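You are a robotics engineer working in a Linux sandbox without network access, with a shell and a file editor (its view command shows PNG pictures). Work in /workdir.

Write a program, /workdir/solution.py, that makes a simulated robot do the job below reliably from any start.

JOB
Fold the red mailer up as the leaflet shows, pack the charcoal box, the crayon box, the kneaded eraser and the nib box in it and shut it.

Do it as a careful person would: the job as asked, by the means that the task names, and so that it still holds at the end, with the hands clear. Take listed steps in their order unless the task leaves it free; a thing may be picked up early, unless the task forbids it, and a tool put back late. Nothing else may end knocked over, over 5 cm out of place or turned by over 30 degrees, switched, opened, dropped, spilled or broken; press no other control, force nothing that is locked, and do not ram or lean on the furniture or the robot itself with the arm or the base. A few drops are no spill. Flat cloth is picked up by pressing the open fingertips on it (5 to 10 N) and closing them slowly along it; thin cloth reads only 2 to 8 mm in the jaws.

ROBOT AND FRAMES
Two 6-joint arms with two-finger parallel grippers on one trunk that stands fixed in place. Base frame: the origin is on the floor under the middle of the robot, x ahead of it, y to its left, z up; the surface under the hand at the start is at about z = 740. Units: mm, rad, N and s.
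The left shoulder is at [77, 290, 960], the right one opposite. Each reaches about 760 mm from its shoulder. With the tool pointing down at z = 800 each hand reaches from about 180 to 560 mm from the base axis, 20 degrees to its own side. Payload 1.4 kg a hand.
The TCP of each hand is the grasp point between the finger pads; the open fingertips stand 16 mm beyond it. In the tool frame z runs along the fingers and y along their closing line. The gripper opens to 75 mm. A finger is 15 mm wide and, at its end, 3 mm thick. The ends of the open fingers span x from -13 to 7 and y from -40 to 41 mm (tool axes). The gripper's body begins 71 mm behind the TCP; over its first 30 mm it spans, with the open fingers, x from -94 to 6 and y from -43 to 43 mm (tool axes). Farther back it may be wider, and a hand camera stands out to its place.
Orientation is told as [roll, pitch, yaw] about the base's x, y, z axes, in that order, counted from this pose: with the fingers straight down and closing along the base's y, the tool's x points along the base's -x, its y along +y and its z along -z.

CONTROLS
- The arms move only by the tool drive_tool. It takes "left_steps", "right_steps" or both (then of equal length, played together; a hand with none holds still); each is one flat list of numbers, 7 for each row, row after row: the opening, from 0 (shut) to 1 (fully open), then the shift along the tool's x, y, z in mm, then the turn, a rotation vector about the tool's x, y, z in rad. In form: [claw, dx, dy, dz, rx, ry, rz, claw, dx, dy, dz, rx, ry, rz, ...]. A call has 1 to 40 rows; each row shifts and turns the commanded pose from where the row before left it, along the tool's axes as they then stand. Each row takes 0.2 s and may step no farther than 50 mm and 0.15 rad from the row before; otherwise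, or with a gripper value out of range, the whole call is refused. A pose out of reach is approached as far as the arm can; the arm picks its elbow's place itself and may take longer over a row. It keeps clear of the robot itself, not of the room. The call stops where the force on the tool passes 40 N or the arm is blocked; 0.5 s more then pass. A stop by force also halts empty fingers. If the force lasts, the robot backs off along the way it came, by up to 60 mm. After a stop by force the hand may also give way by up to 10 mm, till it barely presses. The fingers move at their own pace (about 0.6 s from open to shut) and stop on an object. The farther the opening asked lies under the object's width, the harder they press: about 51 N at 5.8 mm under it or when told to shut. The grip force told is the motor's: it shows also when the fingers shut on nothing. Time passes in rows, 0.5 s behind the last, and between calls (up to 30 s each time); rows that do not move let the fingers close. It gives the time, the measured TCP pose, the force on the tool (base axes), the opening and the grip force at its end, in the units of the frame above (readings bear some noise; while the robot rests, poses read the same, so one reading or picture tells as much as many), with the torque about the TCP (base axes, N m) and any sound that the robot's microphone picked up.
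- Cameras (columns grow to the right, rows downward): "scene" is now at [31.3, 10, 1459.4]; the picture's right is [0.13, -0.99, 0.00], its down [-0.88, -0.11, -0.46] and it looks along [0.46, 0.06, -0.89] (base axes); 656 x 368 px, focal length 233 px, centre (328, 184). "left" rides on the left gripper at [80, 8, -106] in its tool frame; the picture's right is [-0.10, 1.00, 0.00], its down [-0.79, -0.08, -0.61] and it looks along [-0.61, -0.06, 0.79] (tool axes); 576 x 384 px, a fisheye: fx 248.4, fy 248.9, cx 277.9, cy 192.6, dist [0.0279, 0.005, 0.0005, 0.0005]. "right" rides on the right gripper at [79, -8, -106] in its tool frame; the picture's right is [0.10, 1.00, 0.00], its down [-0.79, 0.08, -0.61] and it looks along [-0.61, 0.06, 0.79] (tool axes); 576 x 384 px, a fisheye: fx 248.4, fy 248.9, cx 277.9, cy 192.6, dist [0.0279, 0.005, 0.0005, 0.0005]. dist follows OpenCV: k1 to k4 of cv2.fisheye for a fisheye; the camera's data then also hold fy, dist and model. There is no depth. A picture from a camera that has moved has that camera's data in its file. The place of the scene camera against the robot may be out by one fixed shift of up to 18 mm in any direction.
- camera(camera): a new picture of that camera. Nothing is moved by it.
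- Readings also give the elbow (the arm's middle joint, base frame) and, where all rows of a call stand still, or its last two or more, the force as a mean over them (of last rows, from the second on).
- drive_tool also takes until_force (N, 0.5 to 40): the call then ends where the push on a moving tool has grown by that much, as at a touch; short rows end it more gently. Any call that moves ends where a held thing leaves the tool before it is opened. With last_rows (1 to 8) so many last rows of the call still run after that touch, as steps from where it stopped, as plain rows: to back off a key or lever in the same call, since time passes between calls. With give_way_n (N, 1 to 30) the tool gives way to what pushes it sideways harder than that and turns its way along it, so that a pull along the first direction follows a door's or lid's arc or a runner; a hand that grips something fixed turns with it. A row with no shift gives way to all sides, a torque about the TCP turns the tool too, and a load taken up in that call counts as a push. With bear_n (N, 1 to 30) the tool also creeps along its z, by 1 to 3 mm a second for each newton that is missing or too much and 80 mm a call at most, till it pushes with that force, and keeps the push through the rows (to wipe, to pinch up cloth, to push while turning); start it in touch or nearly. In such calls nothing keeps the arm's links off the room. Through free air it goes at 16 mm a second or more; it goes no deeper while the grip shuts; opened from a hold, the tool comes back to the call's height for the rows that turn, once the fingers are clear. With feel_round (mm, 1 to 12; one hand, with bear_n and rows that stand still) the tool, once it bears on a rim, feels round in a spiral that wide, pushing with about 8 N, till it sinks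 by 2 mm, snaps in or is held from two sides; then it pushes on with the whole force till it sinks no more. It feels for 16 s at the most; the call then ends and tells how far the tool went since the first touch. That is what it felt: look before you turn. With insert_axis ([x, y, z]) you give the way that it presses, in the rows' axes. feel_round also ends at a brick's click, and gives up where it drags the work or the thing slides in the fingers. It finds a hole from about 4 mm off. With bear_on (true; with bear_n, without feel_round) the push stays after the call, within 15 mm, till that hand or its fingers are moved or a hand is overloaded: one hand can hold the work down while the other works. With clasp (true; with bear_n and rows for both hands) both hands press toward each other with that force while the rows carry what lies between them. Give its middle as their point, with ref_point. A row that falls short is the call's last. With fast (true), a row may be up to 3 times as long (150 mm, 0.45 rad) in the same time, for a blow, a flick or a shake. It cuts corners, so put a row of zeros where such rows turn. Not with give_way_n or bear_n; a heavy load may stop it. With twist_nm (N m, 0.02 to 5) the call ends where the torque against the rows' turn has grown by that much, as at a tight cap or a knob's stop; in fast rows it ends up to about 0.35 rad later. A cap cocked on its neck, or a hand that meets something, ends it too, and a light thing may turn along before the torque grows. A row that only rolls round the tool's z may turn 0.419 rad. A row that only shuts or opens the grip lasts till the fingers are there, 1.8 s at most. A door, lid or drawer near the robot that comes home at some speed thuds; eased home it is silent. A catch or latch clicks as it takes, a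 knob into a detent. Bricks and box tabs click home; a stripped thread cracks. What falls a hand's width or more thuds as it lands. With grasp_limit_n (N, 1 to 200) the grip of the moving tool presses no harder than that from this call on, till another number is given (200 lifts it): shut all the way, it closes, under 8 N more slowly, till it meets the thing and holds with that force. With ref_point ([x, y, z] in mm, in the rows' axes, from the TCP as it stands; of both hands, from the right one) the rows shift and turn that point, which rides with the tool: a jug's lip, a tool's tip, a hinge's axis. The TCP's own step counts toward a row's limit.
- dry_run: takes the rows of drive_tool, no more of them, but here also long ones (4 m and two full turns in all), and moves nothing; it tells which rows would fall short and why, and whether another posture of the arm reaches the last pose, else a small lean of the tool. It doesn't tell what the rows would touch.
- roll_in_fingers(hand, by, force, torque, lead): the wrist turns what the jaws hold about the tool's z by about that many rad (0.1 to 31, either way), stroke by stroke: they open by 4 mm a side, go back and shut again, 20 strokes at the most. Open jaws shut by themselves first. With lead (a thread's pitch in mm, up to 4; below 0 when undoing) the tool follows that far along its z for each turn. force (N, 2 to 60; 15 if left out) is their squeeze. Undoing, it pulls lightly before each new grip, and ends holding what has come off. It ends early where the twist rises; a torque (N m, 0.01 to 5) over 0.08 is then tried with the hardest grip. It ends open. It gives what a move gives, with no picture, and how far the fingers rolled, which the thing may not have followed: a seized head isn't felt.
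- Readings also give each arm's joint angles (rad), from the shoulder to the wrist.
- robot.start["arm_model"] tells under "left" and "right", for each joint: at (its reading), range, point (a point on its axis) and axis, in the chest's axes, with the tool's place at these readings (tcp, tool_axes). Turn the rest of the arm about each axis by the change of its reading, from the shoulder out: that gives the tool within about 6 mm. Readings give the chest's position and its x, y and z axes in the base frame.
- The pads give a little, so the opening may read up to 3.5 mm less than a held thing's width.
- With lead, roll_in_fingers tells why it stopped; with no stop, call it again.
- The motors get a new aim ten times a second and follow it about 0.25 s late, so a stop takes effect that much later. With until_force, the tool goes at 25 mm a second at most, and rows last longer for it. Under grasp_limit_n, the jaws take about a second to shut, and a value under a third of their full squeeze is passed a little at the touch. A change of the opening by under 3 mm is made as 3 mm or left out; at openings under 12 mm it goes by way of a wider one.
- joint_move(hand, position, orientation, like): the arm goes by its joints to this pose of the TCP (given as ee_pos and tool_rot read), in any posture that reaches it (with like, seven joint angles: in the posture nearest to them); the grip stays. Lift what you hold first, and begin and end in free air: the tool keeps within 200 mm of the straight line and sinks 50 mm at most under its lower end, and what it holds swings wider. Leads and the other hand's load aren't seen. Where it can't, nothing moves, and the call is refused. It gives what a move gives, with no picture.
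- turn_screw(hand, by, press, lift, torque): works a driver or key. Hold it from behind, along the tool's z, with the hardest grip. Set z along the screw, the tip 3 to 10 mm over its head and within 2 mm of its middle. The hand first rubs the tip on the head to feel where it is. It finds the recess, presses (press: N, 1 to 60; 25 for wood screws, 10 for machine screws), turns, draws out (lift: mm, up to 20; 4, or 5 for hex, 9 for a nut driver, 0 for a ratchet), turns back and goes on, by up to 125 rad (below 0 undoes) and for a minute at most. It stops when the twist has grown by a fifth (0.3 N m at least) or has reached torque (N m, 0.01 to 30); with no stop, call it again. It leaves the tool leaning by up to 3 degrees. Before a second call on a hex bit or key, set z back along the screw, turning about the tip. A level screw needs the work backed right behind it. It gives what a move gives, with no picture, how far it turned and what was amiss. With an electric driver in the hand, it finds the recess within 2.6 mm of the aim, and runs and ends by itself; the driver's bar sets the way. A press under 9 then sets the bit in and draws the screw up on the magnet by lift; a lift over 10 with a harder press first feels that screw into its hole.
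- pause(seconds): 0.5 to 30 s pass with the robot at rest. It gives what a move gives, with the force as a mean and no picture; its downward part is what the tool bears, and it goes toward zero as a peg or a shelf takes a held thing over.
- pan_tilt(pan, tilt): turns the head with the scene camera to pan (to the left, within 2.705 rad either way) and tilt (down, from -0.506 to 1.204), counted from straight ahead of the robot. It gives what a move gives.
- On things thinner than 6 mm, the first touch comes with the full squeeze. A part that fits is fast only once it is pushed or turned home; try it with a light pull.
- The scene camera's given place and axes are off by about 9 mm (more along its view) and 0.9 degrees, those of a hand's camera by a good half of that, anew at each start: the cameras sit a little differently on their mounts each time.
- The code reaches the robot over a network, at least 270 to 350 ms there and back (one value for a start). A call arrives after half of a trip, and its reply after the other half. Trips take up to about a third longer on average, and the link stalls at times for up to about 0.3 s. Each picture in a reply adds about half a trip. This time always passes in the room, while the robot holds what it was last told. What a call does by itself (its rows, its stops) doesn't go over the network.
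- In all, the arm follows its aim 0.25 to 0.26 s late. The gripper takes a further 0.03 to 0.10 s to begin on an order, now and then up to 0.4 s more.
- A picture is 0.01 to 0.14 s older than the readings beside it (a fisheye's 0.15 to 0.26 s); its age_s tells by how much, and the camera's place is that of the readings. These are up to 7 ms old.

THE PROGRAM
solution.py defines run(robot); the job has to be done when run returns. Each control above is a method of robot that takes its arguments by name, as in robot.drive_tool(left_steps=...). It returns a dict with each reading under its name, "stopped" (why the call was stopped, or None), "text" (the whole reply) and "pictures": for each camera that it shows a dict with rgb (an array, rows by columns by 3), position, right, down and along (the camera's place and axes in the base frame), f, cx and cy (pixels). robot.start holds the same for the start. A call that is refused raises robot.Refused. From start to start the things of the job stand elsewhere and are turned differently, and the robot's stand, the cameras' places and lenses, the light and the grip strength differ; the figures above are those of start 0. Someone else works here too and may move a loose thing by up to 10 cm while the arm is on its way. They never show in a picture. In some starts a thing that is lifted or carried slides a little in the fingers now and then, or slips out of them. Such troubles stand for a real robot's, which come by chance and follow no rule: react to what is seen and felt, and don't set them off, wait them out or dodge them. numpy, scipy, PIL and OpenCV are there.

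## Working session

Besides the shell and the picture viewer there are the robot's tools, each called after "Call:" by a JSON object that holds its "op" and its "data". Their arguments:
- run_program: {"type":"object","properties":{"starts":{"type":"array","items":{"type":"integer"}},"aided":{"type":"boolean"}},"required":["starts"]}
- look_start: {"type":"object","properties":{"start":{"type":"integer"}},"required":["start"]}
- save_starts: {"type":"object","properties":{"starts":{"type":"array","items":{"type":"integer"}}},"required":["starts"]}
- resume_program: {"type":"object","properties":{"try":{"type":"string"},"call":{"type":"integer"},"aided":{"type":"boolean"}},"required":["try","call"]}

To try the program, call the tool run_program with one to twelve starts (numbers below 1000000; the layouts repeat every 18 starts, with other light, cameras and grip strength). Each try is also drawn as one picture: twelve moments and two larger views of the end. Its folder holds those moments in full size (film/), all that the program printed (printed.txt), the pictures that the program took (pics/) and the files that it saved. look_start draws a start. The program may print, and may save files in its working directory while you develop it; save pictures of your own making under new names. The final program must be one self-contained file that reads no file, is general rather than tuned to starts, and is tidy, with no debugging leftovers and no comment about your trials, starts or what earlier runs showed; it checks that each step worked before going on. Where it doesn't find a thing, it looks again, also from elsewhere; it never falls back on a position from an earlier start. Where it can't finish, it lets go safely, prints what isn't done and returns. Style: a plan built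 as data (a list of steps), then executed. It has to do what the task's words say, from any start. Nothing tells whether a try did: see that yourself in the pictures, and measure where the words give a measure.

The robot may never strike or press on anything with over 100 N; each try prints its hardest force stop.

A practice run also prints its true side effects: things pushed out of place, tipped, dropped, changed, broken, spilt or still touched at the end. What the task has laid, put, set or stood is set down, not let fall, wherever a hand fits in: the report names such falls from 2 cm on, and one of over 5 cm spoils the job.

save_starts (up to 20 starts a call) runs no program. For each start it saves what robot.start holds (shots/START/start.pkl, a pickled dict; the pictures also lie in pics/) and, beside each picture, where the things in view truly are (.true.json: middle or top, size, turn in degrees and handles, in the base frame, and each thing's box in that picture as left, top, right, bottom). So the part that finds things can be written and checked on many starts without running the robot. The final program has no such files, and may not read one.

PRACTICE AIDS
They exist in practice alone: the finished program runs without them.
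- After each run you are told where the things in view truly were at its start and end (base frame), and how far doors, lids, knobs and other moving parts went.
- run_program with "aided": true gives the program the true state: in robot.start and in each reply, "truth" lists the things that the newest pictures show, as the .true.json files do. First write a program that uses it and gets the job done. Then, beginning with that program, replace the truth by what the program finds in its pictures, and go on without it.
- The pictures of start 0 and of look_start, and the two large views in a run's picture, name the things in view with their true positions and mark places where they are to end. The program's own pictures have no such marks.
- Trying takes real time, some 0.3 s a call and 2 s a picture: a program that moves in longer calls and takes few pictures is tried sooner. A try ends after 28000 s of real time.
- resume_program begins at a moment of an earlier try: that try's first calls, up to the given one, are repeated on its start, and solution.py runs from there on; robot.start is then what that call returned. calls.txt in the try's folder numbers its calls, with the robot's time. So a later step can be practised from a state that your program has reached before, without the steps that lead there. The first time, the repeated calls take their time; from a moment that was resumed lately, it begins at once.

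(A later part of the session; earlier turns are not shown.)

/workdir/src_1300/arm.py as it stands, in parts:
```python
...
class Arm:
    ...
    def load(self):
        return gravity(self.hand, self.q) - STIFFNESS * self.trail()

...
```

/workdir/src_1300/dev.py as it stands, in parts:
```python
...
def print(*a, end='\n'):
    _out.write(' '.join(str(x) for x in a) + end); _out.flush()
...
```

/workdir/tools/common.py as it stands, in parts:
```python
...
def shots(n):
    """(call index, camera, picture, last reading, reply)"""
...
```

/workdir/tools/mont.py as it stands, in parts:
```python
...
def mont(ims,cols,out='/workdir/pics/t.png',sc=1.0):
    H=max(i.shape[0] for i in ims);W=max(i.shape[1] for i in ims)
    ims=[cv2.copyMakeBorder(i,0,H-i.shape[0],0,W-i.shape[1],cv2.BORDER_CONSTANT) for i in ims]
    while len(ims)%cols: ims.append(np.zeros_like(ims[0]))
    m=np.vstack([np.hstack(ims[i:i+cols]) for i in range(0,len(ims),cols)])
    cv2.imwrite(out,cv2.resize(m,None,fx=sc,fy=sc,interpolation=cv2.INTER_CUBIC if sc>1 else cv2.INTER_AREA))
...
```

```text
start 5: the program ran to its end; ended at 1324 s after 510 calls; force stops 0; side effects: none; picture: runs/092_start5/film.png
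truly, at the start (base frame, mm): red mailer middle [476.0, 15.0, 741.0], turned -107.0 degrees; charcoal box middle [467.0, 413.0, 748.0], turned -40.0 degrees; red mailer inside top [480.0, 13.0, 743.0], turned -107.0 degrees; crayon box middle [429.0, -323.0, 748.0], turned 6.0 degrees; kneaded eraser middle [482.0, 292.0, 748.0], turned -120.0 degrees; nib box middle [541.0, -182.0, 748.0], turned -127.0 degrees; red mailer right front ear middle [369.0, -75.0, 741.0], turned to -0.0 degrees (shut 90.0, open 0.0); red mailer right inner wall middle [422.0, -161.0, 741.0], turned to -0.0 degrees (shut 90.0, open 0.0); red mailer right wall top middle [431.0, -134.0, 741.0], turned to -0.0 degrees (shut 90.0, open 0.0); red mailer right outer wall middle [440.0, -105.0, 741.0], turned to -0.0 degrees (shut 90.0, open 0.0); red mailer front wall middle [402.0, 37.0, 741.0], turned to 0.0 degrees (shut 90.0, open 0.0); red mailer left front ear middle [437.0, 149.0, 742.0], turned to -0.0 degrees (shut 90.0, open 0.0); red mailer right back ear middle [515.0, -120.0, 741.0], turned to 0.0 degrees (shut 90.0, open 0.0); red mailer left outer wall middle [513.0, 134.0, 741.0], turned to -0.0 degrees (shut 90.0, open 0.0); red mailer back wall middle [551.0, -8.0, 741.0], turned to 0.0 degrees (shut 90.0, open 0.0); red mailer right lid wing middle [594.0, -132.0, 741.0], turned to 0.0 degrees (shut 90.0, open 0.0)
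truly, at the end (base frame, mm): red mailer right wall top middle [412.0, -99.0, 794.0], turned to 94.7 degrees (shut 90.0, open 0.0); red mailer right outer wall middle [412.0, -102.0, 768.0], turned to 89.5 degrees (shut 90.0, open 0.0); red mailer left wall top middle [421.0, 91.0, 794.0], turned to 94.7 degrees (shut 90.0, open 0.0); red mailer right inner wall middle [413.0, -95.0, 768.0], turned to 84.5 degrees (shut 90.0, open 0.0); red mailer right lid wing middle [413.0, -91.0, 773.0], turned to 90.2 degrees (shut 90.0, open 0.0); red mailer left outer wall middle [421.0, 95.0, 768.0], turned to 89.5 degrees (shut 90.0, open 0.0); red mailer left inner wall middle [421.0, 88.0, 768.0], turned to 84.5 degrees (shut 90.0, open 0.0); red mailer left lid wing middle [421.0, 81.0, 774.0], turned to 95.4 degrees (shut 90.0, open 0.0); red mailer lid middle [417.0, -4.0, 793.0], turned to 90.9 degrees (shut 90.0, open 0.0); red mailer front wall middle [365.0, -1.0, 768.0], turned to 89.1 degrees (shut 90.0, open 0.0); red mailer tuck flap middle [368.0, -2.0, 767.0], turned to 88.6 degrees (shut 90.0, open 0.0); red mailer back wall middle [468.0, -6.0, 768.0], turned to 91.4 degrees (shut 90.0, open 0.0); straight arm middle [539.0, -621.0, 747.0], turned -84.0 degrees; bent leg middle [409.0, -683.0, 751.0], turned -95.0 degrees
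truly, parts that move: red mailer right front ear turns from 90 (shut) to 0 (open) degrees: -0 at the start, -0 to 149.7 on the way, 89.4 at the end; red mailer right inner wall turns from 90 (shut) to 0 (open) degrees: -0 at the start, -0 to 111.7 on the way, 84.5 at the end; red mailer right wall top turns from 90 (shut) to 0 (open) degrees: -0 at the start, -0 to 95 on the way, 94.7 at the end; red mailer right outer wall turns from 90 (shut) to 0 (open) degrees: -0 at the start, -0 to 90.5 on the way, 89.5 at the end; red mailer front wall turns from 90 (shut) to 0 (open) degrees: 0 at the start, 0 to 96.1 on the way, 89.1 at the end; red mailer left front ear turns from 90 (shut) to 0 (open) degrees: -0 at the start, -0 to 146.4 on the way, 89.4 at the end; red mailer right back ear turns from 90 (shut) to 0 (open) degrees: 0 at the start, -56.2 to 141.1 on the way, 89.4 at the end; red mailer left outer wall turns from 90 (shut) to 0 (open) degrees: -0 at the start, -0 to 90.5 on the way, 89.5 at the end

start 6: the program ran to its end; ended at 1274 s after 562 calls; force stops 0; side effects: none; picture: runs/092_start6/film.png
truly, at the start (base frame, mm): red mailer middle [442.0, -68.0, 741.0], turned 85.0 degrees; charcoal box middle [572.0, 246.0, 748.0], turned -21.0 degrees; red mailer inside top [438.0, -68.0, 743.0], turned 85.0 degrees; crayon box middle [498.0, -438.0, 748.0], turned 165.0 degrees; kneaded eraser middle [582.0, 108.0, 748.0], turned 13.0 degrees; nib box middle [353.0, -383.0, 748.0], turned 92.0 degrees; red mailer left back ear middle [355.0, -178.0, 741.0], turned to 0.0 degrees (shut 90.0, open 0.0); red mailer left lid wing middle [278.0, -159.0, 741.0], turned to 0.0 degrees (shut 90.0, open 0.0); red mailer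 left inner wall middle [425.0, -251.0, 741.0], turned to 0.0 degrees (shut 90.0, open 0.0); red mailer left wall top middle [428.0, -222.0, 741.0], turned to -0.0 degrees (shut 90.0, open 0.0); red mailer left outer wall middle [430.0, -193.0, 741.0], turned to -0.0 degrees (shut 90.0, open 0.0); red mailer back wall middle [364.0, -61.0, 741.0], turned to -0.0 degrees (shut 90.0, open 0.0); red mailer lid middle [288.0, -54.0, 741.0], turned to -0.0 degrees (shut 90.0, open 0.0); red mailer left front ear middle [507.0, -192.0, 741.0], turned to -0.0 degrees (shut 90.0, open 0.0); red mailer tuck flap middle [216.0, -47.0, 741.0], turned to -0.0 degrees (shut 90.0, open 0.0); red mailer front wall middle [519.0, -75.0, 741.0], turned to 0.0 degrees (shut 90.0, open 0.0)
truly, at the end (base frame, mm): red mailer middle [397.0, -7.0, 742.0], turned -92.0 degrees; charcoal box middle [404.0, 10.0, 751.0], turned -4.0 degrees; red mailer inside top [401.0, -7.0, 743.0], turned -92.0 degrees; crayon box middle [400.0, -38.0, 751.0], turned 178.0 degrees; kneaded eraser middle [411.0, 52.0, 751.0], turned -3.0 degrees; red mailer right lid wing middle [392.0, -94.0, 809.0], turned to 88.6 degrees (shut 90.0, open 0.0); red mailer right wall top middle [393.0, -102.0, 795.0], turned to 90.1 degrees (shut 90.0, open 0.0); red mailer left wall top middle [401.0, 88.0, 794.0], turned to 94.9 degrees (shut 90.0, open 0.0); red mailer left lid wing middle [399.0, 78.0, 809.0], turned to 94.7 degrees (shut 90.0, open 0.0); red mailer right outer wall middle [393.0, -105.0, 768.0], turned to 89.5 degrees (shut 90.0, open 0.0); red mailer left outer wall middle [401.0, 91.0, 768.0], turned to 89.5 degrees (shut 90.0, open 0.0); red mailer tuck flap middle [347.0, -5.0, 843.0], turned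 to 63.9 degrees (shut 90.0, open 0.0); red mailer lid middle [407.0, -7.0, 824.0], turned to 52.5 degrees (shut 90.0, open 0.0); red mailer front wall middle [346.0, -5.0, 768.0], turned to 90.7 degrees (shut 90.0, open 0.0)
truly, parts that move: red mailer left back ear turns from 90 (shut) to 0 (open) degrees: 0 at the start, -27.9 to 143.7 on the way, 89.4 at the end; red mailer left lid wing turns from 90 (shut) to 0 (open) degrees: 0 at the start, 0 to 162.3 on the way, 94.7 at the end; red mailer left inner wall turns from 90 (shut) to 0 (open) degrees: 0 at the start, 0 to 111.4 on the way, 84.3 at the end; red mailer left wall top turns from 90 (shut) to 0 (open) degrees: -0 at the start, -0 to 97.5 on the way, 94.9 at the end; red mailer left outer wall turns from 90 (shut) to 0 (open) degrees: -0 at the start, -0.7 to 90.5 on the way, 89.5 at the end; red mailer back wall turns from 90 (shut) to 0 (open) degrees: -0 at the start, -0 to 146.6 on the way, 91.3 at the end; red mailer lid turns from 90 (shut) to 0 (open) degrees: -0 at the start, -59 to 86.2 on the way, 52.5 at the end; red mailer left front ear turns from 90 (shut) to 0 (open) degrees: -0 at the start, -0 to 147.6 on the way, 89.4 at the end

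start 7: the program ran to its end; ended at 1332 s after 516 calls; force stops 0; side effects: none; picture: runs/092_start7/film.png
truly, at the start (base frame, mm): red mailer middle [399.0, -32.0, 741.0], turned 93.0 degrees; charcoal box middle [335.0, 263.0, 748.0], turned 101.0 degrees; red mailer inside top [395.0, -32.0, 743.0], turned 93.0 degrees; crayon box middle [424.0, -293.0, 748.0], turned 94.0 degrees; kneaded eraser middle [520.0, 243.0, 748.0], turned -178.0 degrees; nib box middle [326.0, -426.0, 748.0], turned -31.0 degrees; red mailer left back ear middle [328.0, -152.0, 741.0], turned to 0.0 degrees (shut 90.0, open 0.0); red mailer left wall top middle [406.0, -187.0, 741.0], turned to -0.0 degrees (shut 90.0, open 0.0); red mailer left inner wall middle [408.0, -215.0, 741.0], turned to -0.0 degrees (shut 90.0, open 0.0); red mailer left outer wall middle [405.0, -157.0, 741.0], turned to -0.0 degrees (shut 90.0, open 0.0); red mailer left lid wing middle [249.0, -145.0, 741.0], turned to 0.0 degrees (shut 90.0, open 0.0); red mailer right back ear middle [318.0, 82.0, 741.0], turned to 0.0 degrees (shut 90.0, open 0.0); red mailer left front ear middle [481.0, -145.0, 741.0], turned to -0.0 degrees (shut 90.0, open 0.0); red mailer right wall top middle [392.0, 123.0, 741.0], turned to -0.0 degrees (shut 90.0, open 0.0); red mailer right inner wall middle [391.0, 152.0, 741.0], turned to -0.0 degrees (shut 90.0, open 0.0); red mailer right lid wing middle [240.0, 67.0, 741.0], turned to 0.0 degrees (shut 90.0, open 0.0)
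truly, at the end (base frame, mm): red mailer right wall top middle [405.0, -98.0, 794.0], turned to 94.6 degrees (shut 90.0, open 0.0); red mailer left wall top middle [415.0, 92.0, 794.0], turned to 95.0 degrees (shut 90.0, open 0.0); red mailer right outer wall middle [405.0, -102.0, 768.0], turned to 89.5 degrees (shut 90.0, open 0.0); red mailer right inner wall middle [406.0, -94.0, 768.0], turned to 84.6 degrees (shut 90.0, open 0.0); red mailer left outer wall middle [415.0, 95.0, 768.0], turned to 89.5 degrees (shut 90.0, open 0.0); red mailer right lid wing middle [407.0, -89.0, 773.0], turned to 93.7 degrees (shut 90.0, open 0.0); red mailer left inner wall middle [414.0, 88.0, 768.0], turned to 84.2 degrees (shut 90.0, open 0.0); red mailer left lid wing middle [415.0, 82.0, 773.0], turned to 94.4 degrees (shut 90.0, open 0.0); red mailer lid middle [411.0, -3.0, 792.0], turned to 91.3 degrees (shut 90.0, open 0.0); red mailer front wall middle [358.0, -1.0, 768.0], turned to 89.3 degrees (shut 90.0, open 0.0); red mailer tuck flap middle [361.0, -1.0, 767.0], turned to 88.2 degrees (shut 90.0, open 0.0); red mailer back wall middle [461.0, -6.0, 768.0], turned to 91.2 degrees (shut 90.0, open 0.0); straight arm middle [489.0, -671.0, 747.0], turned -84.0 degrees
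truly, parts that move: red mailer left back ear turns from 90 (shut) to 0 (open) degrees: 0 at the start, -27.9 to 143.5 on the way, 89.4 at the end; red mailer left wall top turns from 90 (shut) to 0 (open) degrees: -0 at the start, -0 to 97.5 on the way, 95 at the end; red mailer left inner wall turns from 90 (shut) to 0 (open) degrees: -0 at the start, -0 to 110.9 on the way, 84.2 at the end; red mailer left outer wall turns from 90 (shut) to 0 (open) degrees: -0 at the start, -0 to 90.5 on the way, 89.5 at the end; red mailer left lid wing turns from 90 (shut) to 0 (open) degrees: 0 at the start, 0 to 161.2 on the way, 94.4 at the end; red mailer right back ear turns from 90 (shut) to 0 (open) degrees: 0 at the start, -27.9 to 140.6 on the way, 89.4 at the end; red mailer left front ear turns from 90 (shut) to 0 (open) degrees: -0 at the start, -0 to 149.6 on the way, 89.4 at the end; red mailer right wall top turns from 90 (shut) to 0 (open) degrees: -0 at the start, -0.1 to 94.7 on the way, 94.6 at the end

start 10: the program ran to its end; ended at 508 s after 216 calls; force stops 0; side effects: none; picture: runs/092_start10/film.png
truly, at the start (base frame, mm): red mailer middle [431.0, 23.0, 741.0], turned -73.0 degrees; charcoal box middle [423.0, 330.0, 748.0], turned -115.0 degrees; red mailer inside top [435.0, 24.0, 743.0], turned -73.0 degrees; crayon box middle [578.0, -330.0, 748.0], turned 61.0 degrees; kneaded eraser middle [739.0, 170.0, 748.0], turned -16.0 degrees; nib box middle [496.0, -296.0, 748.0], turned 31.0 degrees; red mailer left inner wall middle [377.0, 198.0, 741.0], turned to 0.0 degrees (shut 90.0, open 0.0); red mailer left wall top middle [385.0, 170.0, 741.0], turned to -0.0 degrees (shut 90.0, open 0.0); red mailer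 left outer wall middle [394.0, 142.0, 741.0], turned to -0.0 degrees (shut 90.0, open 0.0); red mailer left front ear middle [323.0, 112.0, 741.0], turned to -0.0 degrees (shut 90.0, open 0.0); red mailer left back ear middle [470.0, 157.0, 741.0], turned to 0.0 degrees (shut 90.0, open 0.0); red mailer front wall middle [357.0, -1.0, 741.0], turned to 0.0 degrees (shut 90.0, open 0.0); red mailer left lid wing middle [548.0, 170.0, 741.0], turned to 0.0 degrees (shut 90.0, open 0.0); red mailer back wall middle [506.0, 46.0, 741.0], turned to -0.0 degrees (shut 90.0, open 0.0); red mailer lid middle [579.0, 68.0, 741.0], turned to -0.0 degrees (shut 90.0, open 0.0); red mailer right front ear middle [393.0, -112.0, 741.0], turned to -0.0 degrees (shut 90.0, open 0.0)
truly, at the end (base frame, mm): red mailer middle [431.0, 23.0, 741.0], turned -73.0 degrees; charcoal box middle [423.0, 330.0, 748.0], turned -115.0 degrees; red mailer inside top [435.0, 24.0, 743.0], turned -73.0 degrees; crayon box middle [578.0, -330.0, 748.0], turned 61.0 degrees; kneaded eraser middle [739.0, 170.0, 748.0], turned -16.0 degrees; nib box middle [468.0, -362.0, 748.0], turned 30.0 degrees; red mailer left inner wall middle [377.0, 198.0, 741.0], turned to 0.0 degrees (shut 90.0, open 0.0); red mailer left wall top middle [385.0, 170.0, 741.0], turned to -0.0 degrees (shut 90.0, open 0.0); red mailer left outer wall middle [394.0, 142.0, 741.0], turned to -0.0 degrees (shut 90.0, open 0.0); red mailer left back ear middle [470.0, 157.0, 741.0], turned to 0.0 degrees (shut 90.0, open 0.0); red mailer left front ear middle [323.0, 112.0, 741.0], turned to -0.0 degrees (shut 90.0, open 0.0); red mailer right front ear middle [393.0, -112.0, 741.0], turned to -0.0 degrees (shut 90.0,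 open 0.0); red mailer right inner wall middle [485.0, -153.0, 741.0], turned to 0.0 degrees (shut 90.0, open 0.0); red mailer right wall top middle [477.0, -125.0, 741.0], turned to -0.0 degrees (shut 90.0, open 0.0); red mailer left lid wing middle [548.0, 170.0, 741.0], turned to 0.0 degrees (shut 90.0, open 0.0); red mailer right outer wall middle [468.0, -97.0, 741.0], turned to -0.0 degrees (shut 90.0, open 0.0)
truly, parts that move: red mailer left inner wall turns from 90 (shut) to 0 (open) degrees: 0 at the start, 0 to 0 on the way, 0 at the end; red mailer left wall top turns from 90 (shut) to 0 (open) degrees: -0 at the start, -0 to -0 on the way, -0 at the end; red mailer left outer wall turns from 90 (shut) to 0 (open) degrees: -0 at the start, -0 to -0 on the way, -0 at the end; red mailer left front ear turns from 90 (shut) to 0 (open) degrees: -0 at the start, -0 to -0 on the way, -0 at the end; red mailer left back ear turns from 90 (shut) to 0 (open) degrees: 0 at the start, 0 to 0 on the way, 0 at the end; red mailer front wall turns from 90 (shut) to 0 (open) degrees: 0 at the start, 0 to 0 on the way, 0 at the end; red mailer left lid wing turns from 90 (shut) to 0 (open) degrees: 0 at the start, 0 to 0 on the way, 0 at the end; red mailer back wall turns from 90 (shut) to 0 (open) degrees: -0 at the start, -0 to -0 on the way, -0 at the end

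start 11: the program ran to its end; ended at 1459 s after 562 calls; force stops 1, the hardest at 40 N; side effects: none; picture: runs/092_start11/film.png
truly, at the start (base frame, mm): red mailer middle [428.0, -80.0, 741.0], turned -77.0 degrees; charcoal box middle [513.0, 135.0, 748.0], turned 9.0 degrees; red mailer inside top [432.0, -79.0, 743.0], turned -77.0 degrees; crayon box middle [339.0, -297.0, 748.0], turned 67.0 degrees; kneaded eraser middle [397.0, 182.0, 748.0], turned 20.0 degrees; nib box middle [619.0, -235.0, 748.0], turned -18.0 degrees; bent leg middle [359.0, -733.0, 751.0], turned -95.0 degrees; red mailer right front ear middle [379.0, -211.0, 741.0], turned to -0.0 degrees (shut 90.0, open 0.0); straight arm middle [489.0, -671.0, 747.0], turned -84.0 degrees; red mailer right inner wall middle [469.0, -259.0, 741.0], turned to 0.0 degrees (shut 90.0, open 0.0); red mailer right wall top middle [462.0, -231.0, 741.0], turned to -0.0 degrees (shut 90.0, open 0.0); red mailer left inner wall middle [387.0, 99.0, 741.0], turned to 0.0 degrees (shut 90.0, open 0.0); red mailer right outer wall middle [456.0, -202.0, 741.0], turned to -0.0 degrees (shut 90.0, open 0.0); red mailer left wall top middle [394.0, 71.0, 741.0], turned to -0.0 degrees (shut 90.0, open 0.0)
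truly, at the end (base frame, mm): red mailer right wall top middle [418.0, -96.0, 794.0], turned to 94.7 degrees (shut 90.0, open 0.0); red mailer left wall top middle [425.0, 94.0, 794.0], turned to 94.2 degrees (shut 90.0, open 0.0); red mailer right outer wall middle [418.0, -99.0, 768.0], turned to 89.5 degrees (shut 90.0, open 0.0); red mailer right inner wall middle [419.0, -92.0, 768.0], turned to 84.5 degrees (shut 90.0, open 0.0); red mailer right lid wing middle [419.0, -88.0, 773.0], turned to 90.3 degrees (shut 90.0, open 0.0); red mailer left outer wall middle [425.0, 97.0, 768.0], turned to 89.5 degrees (shut 90.0, open 0.0); red mailer left inner wall middle [425.0, 90.0, 768.0], turned to 85.0 degrees (shut 90.0, open 0.0); red mailer left lid wing middle [426.0, 84.0, 773.0], turned to 94.9 degrees (shut 90.0, open 0.0); red mailer lid middle [422.0, -1.0, 792.0], turned to 91.4 degrees (shut 90.0, open 0.0); red mailer front wall middle [370.0, 1.0, 768.0], turned to 89.3 degrees (shut 90.0, open 0.0); red mailer back wall middle [473.0, -3.0, 768.0], turned to 91.2 degrees (shut 90.0, open 0.0); straight arm middle [489.0, -671.0, 747.0], turned -84.0 degrees
truly, parts that move: red mailer right front ear turns from 90 (shut) to 0 (open) degrees: -0 at the start, -0 to 144.8 on the way, 89.4 at the end; red mailer right inner wall turns from 90 (shut) to 0 (open) degrees: 0 at the start, 0 to 110.3 on the way, 84.5 at the end; red mailer right wall top turns from 90 (shut) to 0 (open) degrees: -0 at the start, -0 to 95.3 on the way, 94.7 at the end; red mailer left inner wall turns from 90 (shut) to 0 (open) degrees: 0 at the start, 0 to 111.5 on the way, 85 at the end; red mailer right outer wall turns from 90 (shut) to 0 (open) degrees: -0 at the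 start, -0 to 90.5 on the way, 89.5 at the end; red mailer left wall top turns from 90 (shut) to 0 (open) degrees: -0 at the start, -0 to 94.8 on the way, 94.2 at the end; red mailer front wall turns from 90 (shut) to 0 (open) degrees: 0 at the start, -0.2 to 95 on the way, 89.3 at the end; red mailer right back ear turns from 90 (shut) to 0 (open) degrees: 0 at the start, -27.9 to 138 on the way, 89.4 at the end

start 12: the program ran to its end; ended at 442 s after 169 calls; force stops 0; side effects: none; picture: runs/092_start12/film.png
truly, at the start (base frame, mm): red mailer middle [432.0, -74.0, 741.0], turned -63.0 degrees; charcoal box middle [323.0, 251.0, 748.0], turned -128.0 degrees; red mailer inside top [436.0, -72.0, 743.0], turned -63.0 degrees; crayon box middle [408.0, -296.0, 748.0], turned 111.0 degrees; kneaded eraser middle [439.0, 132.0, 748.0], turned 175.0 degrees; nib box middle [327.0, -313.0, 748.0], turned 117.0 degrees; red mailer left front ear middle [310.0, -5.0, 741.0], turned to -0.0 degrees (shut 90.0, open 0.0); red mailer left inner wall middle [348.0, 89.0, 741.0], turned to 0.0 degrees (shut 90.0, open 0.0); red mailer left wall top middle [361.0, 64.0, 741.0], turned to -0.0 degrees (shut 90.0, open 0.0); red mailer left outer wall middle [375.0, 37.0, 741.0], turned to -0.0 degrees (shut 90.0, open 0.0); red mailer right front ear middle [418.0, -213.0, 741.0], turned to -0.0 degrees (shut 90.0, open 0.0); red mailer front wall middle [363.0, -110.0, 741.0], turned to 0.0 degrees (shut 90.0, open 0.0); red mailer left back ear middle [446.0, 65.0, 741.0], turned to 0.0 degrees (shut 90.0, open 0.0); red mailer right outer wall middle [490.0, -185.0, 741.0], turned to -0.0 degrees (shut 90.0, open 0.0); red mailer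 right wall top middle [503.0, -211.0, 741.0], turned to -0.0 degrees (shut 90.0, open 0.0); red mailer right inner wall middle [517.0, -237.0, 741.0], turned to 0.0 degrees (shut 90.0, open 0.0)
truly, at the end (base frame, mm): red mailer middle [432.0, -74.0, 741.0], turned -63.0 degrees; charcoal box middle [323.0, 251.0, 748.0], turned -128.0 degrees; red mailer inside top [436.0, -72.0, 743.0], turned -63.0 degrees; crayon box middle [473.0, -349.0, 748.0], turned -151.0 degrees; kneaded eraser middle [505.0, 216.0, 748.0], turned 179.0 degrees; nib box middle [356.0, -386.0, 748.0], turned -151.0 degrees; red mailer right front ear middle [418.0, -213.0, 741.0], turned to -0.0 degrees (shut 90.0, open 0.0); red mailer right wall top middle [503.0, -211.0, 741.0], turned to -0.0 degrees (shut 90.0, open 0.0); red mailer right inner wall middle [517.0, -237.0, 741.0], turned to 0.0 degrees (shut 90.0, open 0.0); red mailer right outer wall middle [490.0, -185.0, 741.0], turned to -0.0 degrees (shut 90.0, open 0.0); red mailer front wall middle [363.0, -110.0, 741.0], turned to 0.0 degrees (shut 90.0, open 0.0); red mailer left inner wall middle [348.0, 89.0, 741.0], turned to 0.0 degrees (shut 90.0, open 0.0); red mailer left wall top middle [361.0, 64.0, 741.0], turned to -0.0 degrees (shut 90.0, open 0.0); red mailer left back ear middle [446.0, 65.0, 741.0], turned to 0.0 degrees (shut 90.0, open 0.0); red mailer left outer wall middle [375.0, 37.0, 741.0], turned to -0.0 degrees (shut 90.0, open 0.0); red mailer right back ear middle [554.0, -143.0, 741.0], turned to 0.0 degrees (shut 90.0, open 0.0)
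truly, parts that move: red mailer left front ear turns from 90 (shut) to 0 (open) degrees: -0 at the start, -0 to -0 on the way, -0 at the end; red mailer left inner wall turns from 90 (shut) to 0 (open) degrees: 0 at the start, 0 to 0 on the way, 0 at the end; red mailer left wall top turns from 90 (shut) to 0 (open) degrees: -0 at the start, -0 to -0 on the way, -0 at the end; red mailer left outer wall turns from 90 (shut) to 0 (open) degrees: -0 at the start, -0 to -0 on the way, -0 at the end; red mailer right front ear turns from 90 (shut) to 0 (open) degrees: -0 at the start, -0 to -0 on the way, -0 at the end; red mailer front wall turns from 90 (shut) to 0 (open) degrees: 0 at the start, 0 to 0 on the way, 0 at the end; red mailer left back ear turns from 90 (shut) to 0 (open) degrees: 0 at the start, 0 to 0 on the way, 0 at the end; red mailer right outer wall turns from 90 (shut) to 0 (open) degrees: -0 at the start, -0 to -0 on the way, -0 at the end

start 14: the program ran to its end; ended at 1381 s after 555 calls; force stops 1, the hardest at 40 N; side effects: none; picture: runs/092_start14/film.png
truly, at the start (base frame, mm): red mailer middle [431.0, -78.0, 741.0], turned -97.0 degrees; charcoal box middle [469.0, 217.0, 748.0], turned 41.0 degrees; red mailer inside top [435.0, -79.0, 743.0], turned -97.0 degrees; crayon box middle [454.0, -370.0, 748.0], turned -86.0 degrees; kneaded eraser middle [350.0, 185.0, 748.0], turned -41.0 degrees; nib box middle [304.0, -336.0, 748.0], turned 71.0 degrees; red mailer left front ear middle [368.0, 47.0, 741.0], turned to -0.0 degrees (shut 90.0, open 0.0); red mailer left wall top middle [448.0, 76.0, 741.0], turned to -0.0 degrees (shut 90.0, open 0.0); red mailer left outer wall middle [445.0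, 46.0, 741.0], turned to -0.0 degrees (shut 90.0, open 0.0); red mailer left inner wall middle [452.0, 104.0, 741.0], turned to 0.0 degrees (shut 90.0, open 0.0); red mailer front wall middle [353.0, -69.0, 741.0], turned to 0.0 degrees (shut 90.0, open 0.0); red mailer right front ear middle [341.0, -186.0, 741.0], turned to -0.0 degrees (shut 90.0, open 0.0); red mailer right inner wall middle [410.0, -261.0, 741.0], turned to 0.0 degrees (shut 90.0, open 0.0); red mailer right wall top middle [413.0, -232.0, 741.0], turned to -0.0 degrees (shut 90.0, open 0.0); red mailer right outer wall middle [417.0, -202.0, 741.0], turned to -0.0 degrees (shut 90.0, open 0.0); red mailer left back ear middle [520.0, 30.0, 741.0], turned to 0.0 degrees (shut 90.0, open 0.0)
truly, at the end (base frame, mm): red mailer right wall top middle [405.0, -98.0, 794.0], turned to 94.6 degrees (shut 90.0, open 0.0); red mailer right outer wall middle [405.0, -101.0, 768.0], turned to 89.5 degrees (shut 90.0, open 0.0); red mailer left wall top middle [417.0, 92.0, 794.0], turned to 94.8 degrees (shut 90.0, open 0.0); red mailer right inner wall middle [405.0, -94.0, 768.0], turned to 84.6 degrees (shut 90.0, open 0.0); red mailer right lid wing middle [406.0, -88.0, 773.0], turned to 92.9 degrees (shut 90.0, open 0.0); red mailer left outer wall middle [417.0, 96.0, 768.0], turned to 89.5 degrees (shut 90.0, open 0.0); red mailer left inner wall middle [417.0, 89.0, 768.0], turned to 84.4 degrees (shut 90.0, open 0.0); red mailer left lid wing middle [417.0, 83.0, 773.0], turned to 94.4 degrees (shut 90.0, open 0.0); red mailer lid middle [412.0, -3.0, 792.0], turned to 91.4 degrees (shut 90.0, open 0.0); red mailer front wall middle [359.0, 1.0, 768.0], turned to 89.3 degrees (shut 90.0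, open 0.0); red mailer back wall middle [462.0, -6.0, 768.0], turned to 91.1 degrees (shut 90.0, open 0.0); straight arm middle [489.0, -671.0, 747.0], turned -84.0 degrees
truly, parts that move: red mailer left front ear turns from 90 (shut) to 0 (open) degrees: -0 at the start, -0 to 149.6 on the way, 89.4 at the end; red mailer left wall top turns from 90 (shut) to 0 (open) degrees: -0 at the start, -0.1 to 97.3 on the way, 94.8 at the end; red mailer left outer wall turns from 90 (shut) to 0 (open) degrees: -0 at the start, -0 to 90.5 on the way, 89.5 at the end; red mailer left inner wall turns from 90 (shut) to 0 (open) degrees: 0 at the start, 0 to 111.2 on the way, 84.4 at the end; red mailer front wall turns from 90 (shut) to 0 (open) degrees: 0 at the start, -0.1 to 95.4 on the way, 89.3 at the end; red mailer right front ear turns from 90 (shut) to 0 (open) degrees: -0 at the start, -0 to 143.9 on the way, 89.4 at the end; red mailer right inner wall turns from 90 (shut) to 0 (open) degrees: 0 at the start, 0 to 110.4 on the way, 84.6 at the end; red mailer right wall top turns from 90 (shut) to 0 (open) degrees: -0 at the start, -0 to 94.9 on the way, 94.6 at the end

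start 15: the program ran to its end; ended at 1259 s after 489 calls; force stops 0; side effects: none; picture: runs/092_start15/film.png
truly, at the start (base frame, mm): red mailer middle [316.0, -28.0, 741.0], turned -79.0 degrees; charcoal box middle [475.0, 261.0, 748.0], turned -109.0 degrees; red mailer inside top [320.0, -28.0, 743.0], turned -79.0 degrees; crayon box middle [289.0, -315.0, 748.0], turned 172.0 degrees; kneaded eraser middle [485.0, 355.0, 748.0], turned -39.0 degrees; nib box middle [508.0, -176.0, 748.0], turned -161.0 degrees; red mailer right outer wall middle [340.0, -151.0, 741.0], turned to -0.0 degrees (shut 90.0, open 0.0); red mailer right front ear middle [263.0, -158.0, 741.0], turned to -0.0 degrees (shut 90.0, open 0.0); red mailer right wall top middle [345.0, -180.0, 741.0], turned to -0.0 degrees (shut 90.0, open 0.0); red mailer front wall middle [240.0, -43.0, 741.0], turned to 0.0 degrees (shut 90.0, open 0.0); red mailer right back ear middle [414.0, -129.0, 741.0], turned to 0.0 degrees (shut 90.0, open 0.0); red mailer right inner wall middle [351.0, -209.0, 741.0], turned to 0.0 degrees (shut 90.0, open 0.0); red mailer back wall middle [393.0, -13.0, 741.0], turned to -0.0 degrees (shut 90.0, open 0.0); red mailer right lid wing middle [488.0, -103.0, 741.0], turned to 0.0 degrees (shut 90.0, open 0.0); red mailer lid middle [468.0, 1.0, 741.0], turned to -0.0 degrees (shut 90.0, open 0.0); red mailer left outer wall middle [292.0, 94.0, 741.0], turned to -0.0 degrees (shut 90.0, open 0.0)
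truly, at the end (base frame, mm): red mailer middle [402.0, 0.0, 742.0], turned -89.0 degrees; charcoal box middle [470.0, 259.0, 748.0], turned 179.0 degrees; red mailer inside top [406.0, 0.0, 743.0], turned -89.0 degrees; crayon box middle [372.0, -386.0, 748.0], turned -180.0 degrees; kneaded eraser middle [485.0, 355.0, 748.0], turned -39.0 degrees; nib box middle [528.0, -267.0, 748.0], turned -150.0 degrees; red mailer left lid wing middle [435.0, 90.0, 845.0], turned to 80.8 degrees (shut 90.0, open 0.0); red mailer right lid wing middle [456.0, -106.0, 845.0], turned to 1.1 degrees (shut 90.0, open 0.0); red mailer left wall top middle [401.0, 95.0, 794.0], turned to 94.8 degrees (shut 90.0, open 0.0); red mailer right wall top middle [403.0, -96.0, 794.0], turned to 93.6 degrees (shut 90.0, open 0.0); red mailer left outer wall middle [401.0, 98.0, 768.0], turned to 89.5 degrees (shut 90.0, open 0.0); red mailer left inner wall middle [401.0, 91.0, 768.0], turned to 84.4 degrees (shut 90.0, open 0.0); red mailer right outer wall middle [404.0, -99.0, 768.0], turned to 89.5 degrees (shut 90.0, open 0.0); red mailer right inner wall middle [403.0, -92.0, 768.0], turned to 85.6 degrees (shut 90.0, open 0.0); red mailer tuck flap middle [458.0, 0.0, 917.0], turned to -3.7 degrees (shut 90.0, open 0.0); red mailer lid middle [455.0, 0.0, 844.0], turned to -0.5 degrees (shut 90.0, open 0.0)
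truly, parts that move: red mailer right outer wall turns from 90 (shut) to 0 (open) degrees: -0 at the start, -0 to 90.5 on the way, 89.5 at the end; red mailer right front ear turns from 90 (shut) to 0 (open) degrees: -0 at the start, -0 to 150 on the way, 89.4 at the end; red mailer right wall top turns from 90 (shut) to 0 (open) degrees: -0 at the start, -0 to 94.9 on the way, 93.6 at the end; red mailer front wall turns from 90 (shut) to 0 (open) degrees: 0 at the start, 0 to 95.4 on the way, 90.5 at the end; red mailer right back ear turns from 90 (shut) to 0 (open) degrees: 0 at the start, -30.8 to 141 on the way, 89.4 at the end; red mailer right inner wall turns from 90 (shut) to 0 (open) degrees: 0 at the start, 0 to 111.4 on the way, 85.6 at the end; red mailer back wall turns from 90 (shut) to 0 (open) degrees: -0 at the start, -0 to 147.5 on the way, 89.5 at the end; red mailer right lid wing turns from 90 (shut) to 0 (open) degrees: 0 at the start, 0 to 7.3 on the way, 1.1 at the end

start 17: the program ran to its end; ended at 1398 s after 544 calls; force stops 0; side effects: none; picture: runs/092_start17/film.png
truly, at the start (base frame, mm): red mailer middle [464.0, 122.0, 741.0], turned -80.0 degrees; charcoal box middle [605.0, 360.0, 748.0], turned -178.0 degrees; red mailer inside top [468.0, 123.0, 743.0], turned -80.0 degrees; crayon box middle [377.0, -90.0, 748.0], turned -76.0 degrees; kneaded eraser middle [452.0, 421.0, 748.0], turned -174.0 degrees; nib box middle [500.0, -186.0, 748.0], turned 40.0 degrees; red mailer left front ear middle [369.0, 224.0, 741.0], turned to -0.0 degrees (shut 90.0, open 0.0); red mailer left inner wall middle [433.0, 303.0, 741.0], turned to 0.0 degrees (shut 90.0, open 0.0); red mailer left wall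 top middle [438.0, 274.0, 741.0], turned to -0.0 degrees (shut 90.0, open 0.0); red mailer left outer wall middle [443.0, 245.0, 741.0], turned to -0.0 degrees (shut 90.0, open 0.0); red mailer front wall middle [388.0, 109.0, 741.0], turned to 0.0 degrees (shut 90.0, open 0.0); bent leg middle [409.0, -583.0, 751.0], turned -95.0 degrees; red mailer left back ear middle [520.0, 250.0, 741.0], turned to 0.0 degrees (shut 90.0, open 0.0); straight arm middle [539.0, -521.0, 747.0], turned -84.0 degrees; red mailer back wall middle [541.0, 135.0, 741.0], turned to -0.0 degrees (shut 90.0, open 0.0); red mailer right front ear middle [408.0, -7.0, 741.0], turned to -0.0 degrees (shut 90.0, open 0.0)
truly, at the end (base frame, mm): red mailer right wall top middle [405.0, -99.0, 794.0], turned to 94.0 degrees (shut 90.0, open 0.0); red mailer left wall top middle [415.0, 91.0, 794.0], turned to 93.8 degrees (shut 90.0, open 0.0); red mailer right outer wall middle [405.0, -103.0, 768.0], turned to 89.5 degrees (shut 90.0, open 0.0); red mailer left outer wall middle [416.0, 94.0, 768.0], turned to 89.5 degrees (shut 90.0, open 0.0); red mailer right inner wall middle [405.0, -96.0, 768.0], turned to 85.2 degrees (shut 90.0, open 0.0); red mailer right lid wing middle [406.0, -91.0, 773.0], turned to 91.4 degrees (shut 90.0, open 0.0); red mailer left inner wall middle [415.0, 87.0, 768.0], turned to 85.4 degrees (shut 90.0, open 0.0); red mailer left lid wing middle [416.0, 81.0, 774.0], turned to 94.5 degrees (shut 90.0, open 0.0); red mailer lid middle [411.0, -4.0, 793.0], turned to 91.1 degrees (shut 90.0, open 0.0); bent leg middle [409.0, -583.0, 751.0], turned -95.0 degrees; red mailer front wall middle [359.0, -2.0, 768.0], turned to 89.3 degrees (shut 90.0, open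 0.0); red mailer tuck flap middle [362.0, -2.0, 767.0], turned to 88.5 degrees (shut 90.0, open 0.0); straight arm middle [539.0, -521.0, 747.0], turned -84.0 degrees; red mailer back wall middle [461.0, -7.0, 768.0], turned to 91.2 degrees (shut 90.0, open 0.0)
truly, parts that move: red mailer left front ear turns from 90 (shut) to 0 (open) degrees: -0 at the start, -0 to 149.4 on the way, 89.4 at the end; red mailer left inner wall turns from 90 (shut) to 0 (open) degrees: 0 at the start, 0 to 111.5 on the way, 85.4 at the end; red mailer left wall top turns from 90 (shut) to 0 (open) degrees: -0 at the start, -0 to 95 on the way, 93.8 at the end; red mailer left outer wall turns from 90 (shut) to 0 (open) degrees: -0 at the start, -0.1 to 90.5 on the way, 89.5 at the end; red mailer front wall turns from 90 (shut) to 0 (open) degrees: 0 at the start, -1.2 to 94.6 on the way, 89.3 at the end; red mailer left back ear turns from 90 (shut) to 0 (open) degrees: 0 at the start, -27.9 to 141.6 on the way, 89.4 at the end; red mailer back wall turns from 90 (shut) to 0 (open) degrees: -0 at the start, -0 to 146.7 on the way, 91.2 at the end; red mailer right front ear turns from 90 (shut) to 0 (open) degrees: -0 at the start, -0 to 144.7 on the way, 89.4 at the end
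```

```bash
cd /workdir; for s in 0 1 2 5 6 7 10 11 12 14 15 17; do echo "#### $s: $(tail -2 runs/092_start$s/out.txt | tr '\n' ' ')"; grep -E "^[a-z].*: " runs/092_start$s/out.txt | cut -c1-150 | uniq -c; grep "^==" runs/092_start$s/out.txt | sed 's/== [0-9]* //; s/ t=.*//' | uniq -c | awk '$1>1' | tr -s ' ' | tr '\n' ';'; echo; done
```

```text
#### 0: DONE cpu 214 
 4 make room; 2 slide the mailer round;
#### 1: DONE cpu 219 
      1 make room: the kneaded eraser is not seen where it was
      1 roll the first side wall in: a move was cut short: stopped in row 5 (right hand): the force on the tool passed its limit at 40 N (the readings are fro
 4 make room; 5 slide the mailer round; 2 roll the first side wall in;
#### 2: DONE cpu 211 
 2 make room; 4 slide the mailer round;
#### 5: DONE cpu 180 
 2 make room; 3 slide the mailer round; 2 raise the back wall;
#### 6: FAILED shut the lid cpu 140 
      1 pack the nib box: the nib box is not seen where it was
 2 slide the mailer round; 2 pack the nib box; 3 shut the lid;
#### 7: DONE cpu 165 
      2 make room: the charcoal box is not seen where it was
      1 make room: the crayon box is not seen where it was
 5 make room; 2 slide the mailer round;
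#### 10: FAILED make room cpu 118 
      1 make room: the nib box is not seen where it was
 8 make room;
#### 11: DONE cpu 224 
      1 make room: the kneaded eraser is not seen where it was
      1 raise the back wall: a move was cut short: stopped in row 11 (right hand): the force on the tool passed its limit at 40 N (the readings are from after
 5 make room; 4 slide the mailer round; 2 raise the back wall; 2 pack the crayon box;
#### 12: FAILED make room cpu 100 
      1 make room: the crayon box is not seen where it was
      1 make room: the nib box is not seen where it was
 8 make room;
#### 14: DONE cpu 198 
      1 roll the first side wall in: a move was cut short: stopped in row 6 (right hand): the force on the tool passed its limit at 40 N (the readings are fro
 4 make room; 4 slide the mailer round; 2 roll the first side wall in;
#### 15: FAILED roll the second side wall in cpu 180 
      1 roll the second side wall in: a move was cut short: out of reach
 3 make room; 4 slide the mailer round; 2 press the left wing flat; 2 turn the front wall to the robot; 4 roll the second side wall in;
#### 17: DONE cpu 215 
      1 make room: the crayon box is not seen where it was
      1 pack the crayon box: the crayon box is not seen where it was
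 3 make room; 5 slide the mailer round; 2 pack the crayon box;
```

```bash
cd /workdir && for s in 10 12; do echo "### $s"; sed -n '3,60p' runs/092_start$s/out.txt | cut -c1-130; done; echo "### 7"; sed -n '4,24p' runs/092_start7/out.txt | cut -c1-130
```

```text
### 10
    near 284.0
== 58 find the things to pack t=144
    seek kneaded eraser ['s'] 0.59 [715. 173.   3.] err [0. 0. 0.]
    seek kneaded eraser ['s', 'l', 'r'] 0.59 [715. 173.   3.] err [0. 0. 0.]
    seek kneaded eraser ['s', 'l', 'r'] 0.71 [715.  179.   -0.4] err [0. 0. 0.]
    seek nib box [] 0.0 [0. 0. 0.] err [0. 0. 0.]
    seek nib box ['s', 'l', 'r'] 0.28 [ 487.  -294.     0.5] err [0. 0. 0.]
    seek charcoal box [] 0.0 [0. 0. 0.] err [0. 0. 0.]
    seek crayon box [] 0.0 [0. 0. 0.] err [0. 0. 0.]
    seek crayon box ['s', 'l', 'r'] 0.41 [ 578. -317.    1.] err [0. 0. 0.]
  97 look q 0.89 moved [ 0 -1  0]  | true [0 0 0]  
== 97 make room t=228
    seek kneaded eraser ['s', 'l', 'r'] 0.53 [714. 173.   3.] err [-16.  -4.  10.]
    seek kneaded eraser ['s', 'l', 'r'] 0.6 [715. 173.   3.] err [-15.  -4.  10.]
    seek nib box ['s', 'l', 'r'] 0.27 [ 487.  -294.     0.5] err [-2.  1. -1.]
make room: the nib box is not seen where it was
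    ['make_room:1836', 'park:1824', 'pick:1790']
 111 look q 0.89 moved [1 0 0]  | true [-1  0  0]  
== 111 make room t=259
    seek kneaded eraser ['s', 'l', 'r'] 0.55 [714. 173.   3.] err [-16.  -4.  10.]
    seek nib box ['s', 'l', 'r'] 0.38 [ 522. -243.    3.] err [-15.   2. -36.]
    seek nib box ['s', 'l', 'r'] 0.39 [ 521. -243.    3.] err [-16.   2. -36.]
 132 look q 0.89 moved [0 0 0]  | true [-1  0  0]  
== 132 make room t=306
    seek kneaded eraser ['s', 'l', 'r'] 0.52 [713. 173.   3.] err [-16.  -5.  10.]
 145 look q 0.89 moved [0 0 0]  | true [-1  0  0]  
== 145 make room t=337
    seek kneaded eraser ['s', 'l', 'r'] 0.58 [715. 173.   3.] err [-15.  -4.  10.]
 158 look q 0.89 moved [0 0 0]  | true [-1  0  0]  
== 158 make room t=368
    seek kneaded eraser ['s', 'l', 'r'] 0.57 [714. 173.   3.] err [-16.  -4.  10.]
 171 look q 0.89 moved [0 0 0]  | true [-1  0  0]  
== 171 make room t=399
    seek kneaded eraser ['s', 'l', 'r'] 0.5 [713. 173.   3.] err [-16.  -5.  10.]
 184 look q 0.89 moved [0 0 0]  | true [-1  0  0]  
== 184 make room t=430
    seek kneaded eraser ['s', 'l', 'r'] 0.58 [715. 173.   3.] err [-15.  -4.   8.]
 197 look q 0.90 moved [0 0 0]  | true [-1  0  0]  
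== 197 make room t=461
    seek kneaded eraser ['s', 'l', 'r'] 0.55 [714. 173.   3.] err [-16.  -4.  10.]
 210 look q 0.90 moved [0 0 0]  | true [-1  0  0]  
FAILED make room
cpu 118
### 12
    near 227.0
== 58 find the things to pack t=140
== 58 make room t=140
  72 look q 0.92 moved [ 0 -1  0]  | true [0 0 0]  
== 72 make room t=181
    seek crayon box ['r'] 0.51 [ 393.  -277.     1.9] err [14. -0. -2.]
    seek crayon box ['s'] 0.07 [ 347. -264.   -0.] err [43. 38. 66.]
make room: the crayon box is not seen where it was
    ['make_room:1836', 'park:1824', 'pick:1790']
  84 look q 0.92 moved [0 0 0]  | true [0 0 0]  
== 84 make room t=215
    seek crayon box ['r'] 0.51 [ 393.  -277.     1.9] err [14. -0. -4.]
    seek crayon box ['s'] 0.07 [ 348. -264.   -0.] err [43. 37. 66.]
  98 look q 0.91 moved [0 0 0]  | true [0 0 0]  
== 98 make room t=254
 111 look q 0.92 moved [0 0 0]  | true [0 0 0]  
== 111 make room t=289
 124 look q 0.92 moved [0 0 0]  | true [0 0 0]  
== 124 make room t=325
 137 look q 0.92 moved [0 0 0]  | true [0 0 0]  
    seek crayon box ['s', 'l', 'r'] 0.9 [ 462.  -337.     0.5] err [-1. -5. -2.]
== 137 make room t=361
    seek nib box ['r'] 0.55 [ 314. -299.    2.] err [10. -1. -2.]
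    seek nib box ['s'] 0.01 [ 276.  -302.     0.3] err [25. 34. 82.]
make room: the nib box is not seen where it was
    ['make_room:1836', 'park:1824', 'pick:1790']
 149 look q 0.92 moved [0 0 0]  | true [0 0 0]  
== 149 make room t=391
    seek nib box ['r'] 0.58 [ 314. -300.    2.] err [ 9. -1. -2.]
    seek nib box ['s'] 0.01 [ 275.  -300.     0.2] err [27. 34. 76.]
 163 look q 0.92 moved [0 0 0]  | true [0 0 0]  
FAILED make room
cpu 100
### 7
== 58 find the things to pack t=149
== 58 make room t=149
    seek charcoal box ['l'] 0.61 [204.  315.   -2.6] err [0. 0. 0.]
make room: the charcoal box is not seen where it was
    ['make_room:1836', 'park:1824', 'pick:1790']
  69 look q 0.86 moved [0 0 0]  | true [0 0 0]  
== 69 make room t=185
    seek charcoal box ['l'] 0.6 [202.  313.   -2.6] err [ 72. 118. -69.]
    seek charcoal box ['s'] 0.26 [199.  202.    0.4] err [-36. 141. -79.]
make room: the charcoal box is not seen where it was
    ['make_room:1836', 'park:1824', 'pick:1790']
  81 look q 0.86 moved [0 0 0]  | true [0 0 0]  
== 81 make room t=219
    seek charcoal box ['l'] 0.56 [201.  313.   -2.6] err [ 73. 119. -69.]
    seek charcoal box ['s'] 0.32 [338.  209.    1.7] err [-55.   4.  -5.]
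  95 look q 0.86 moved [0 0 0]  | true [0 0 0]  
== 95 make room t=256
make room: the crayon box is not seen where it was
    ['make_room:1836', 'park:1824', 'pick:1790']
 106 look q 0.86 moved [0 0 0]  | true [0 0 0]  
== 106 make room t=287
```

```bash
cd /workdir && cat tools/pic.py | head -30; python - <<'E'
import pickle
for st,rng in ((10,range(97,146)),(12,range(72,164))):
    log,_=pickle.load(open('/workdir/runs/092_start%d/log.pkl'%st,'rb'))
    o=[]
    for i in rng:
        n,kw,r=log[i]
        h='left' if 'left_steps' in kw else 'right'
        if n=='camera': o.append('%d:%s'%(i,kw['camera'][0]))
        elif kw.get('grasp_limit_n')==8: o.append('%d:GRIP %s %s w=%s then %s %s'%(i,h,r[h+'_ee_pos'],r[h+'_grip_width'],log[i+1][2].get(h+'_grip_width'),log[i+2][2].get(h+'_grip_width')))
    print(st,*o)
E
```

```text
# pic.py run/start cols scale calls...   (call numbers or a:b ranges; optional cams=..)
import sys;sys.path.insert(0,'/workdir/tools')
from common import *
sh=pickle.load(open(rd(sys.argv[1])+'/shots.pkl','rb'))[0];ims=[]
cams=[a for a in sys.argv[4:] if a[0].isalpha()]
for a in sys.argv[4:]:
    if a[0].isalpha(): continue
    if '/' in a: sh=pickle.load(open(rd(a)+'/shots.pkl','rb'))[0];continue
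    lo,hi=map(int,a.split(':')) if ':' in a else (int(a),int(a))
    for n,s in sh:
        if lo<=n<=hi and (not cams or s['name'] in cams):
            im=cv2.imdecode(s['picture']['rgb'],1)[:,:,::-1]
            im=cv2.resize(im[96:264,202:454],(576,384),interpolation=cv2.INTER_CUBIC) if s['name']=='scene' else im[::-1,::-1].copy()
            cv2.putText(im,'%d %s'%(n,s['name']),(4,20),0,0.7,(0,255,255),2);ims.append(im)
mont(ims,int(sys.argv[2]),sc=float(sys.argv[3]));print(len(ims))
10 97:r 98:s 99:l 100:r 102:r 109:s 110:l 111:r 112:s 113:l 114:r 116:s 117:l 118:r 120:r 122:GRIP right [539.3, -237.5, 755.7] w=25.6 then 25.6 25.6 130:s 131:l 132:r 134:r 136:GRIP right [464.5, -364.7, 756.7] w=25.6 then 25.6 25.6 143:s 144:l 145:r
12 72:r 74:r 75:s 82:s 83:l 84:r 86:r 87:s 89:GRIP right [402.4, -288.2, 759.9] w=29.8 then 29.8 29.8 96:s 97:l 98:r 100:r 102:GRIP right [471.0, -348.1, 755.3] w=29.8 then 29.8 29.8 109:s 110:l 111:r 113:r 115:GRIP right [469.8, -348.3, 754.9] w=29.8 then 29.8 29.8 122:s 123:l 124:r 126:r 128:GRIP right [469.4, -347.4, 756.0] w=29.8 then 29.8 29.8 135:s 136:l 137:r 139:r 140:s 147:s 148:l 149:r 151:r 152:s 154:GRIP right [322.0, -309.5, 758.5] w=25.4 then 25.4 25.4 161:s 162:l 163:r
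```

```bash
cd /workdir && python - <<'E'
import sys;sys.path.insert(0,'/workdir/tools')
from common import *
ims=[]
for st,ns in ((10,(98,100,102)),(12,(74,139)),(7,(60,))):
    sh=pickle.load(open('runs/092_start%d/shots.pkl'%st,'rb'))[0]
    for n,s in sh:
        if n in ns:
            im=cv2.imdecode(s['picture']['rgb'],1)[:,:,::-1]
            im=cv2.resize(im[20:260,148:508],(576,384),interpolation=cv2.INTER_CUBIC) if s['name']=='scene' else im.copy()
            cv2.putText(im,'%d %d %s'%(st,n,s['name']),(4,20),0,0.7,(0,255,255),2);ims.append(im)
mont(ims,3,sc=0.9)
E
```

```text
(no output)
```

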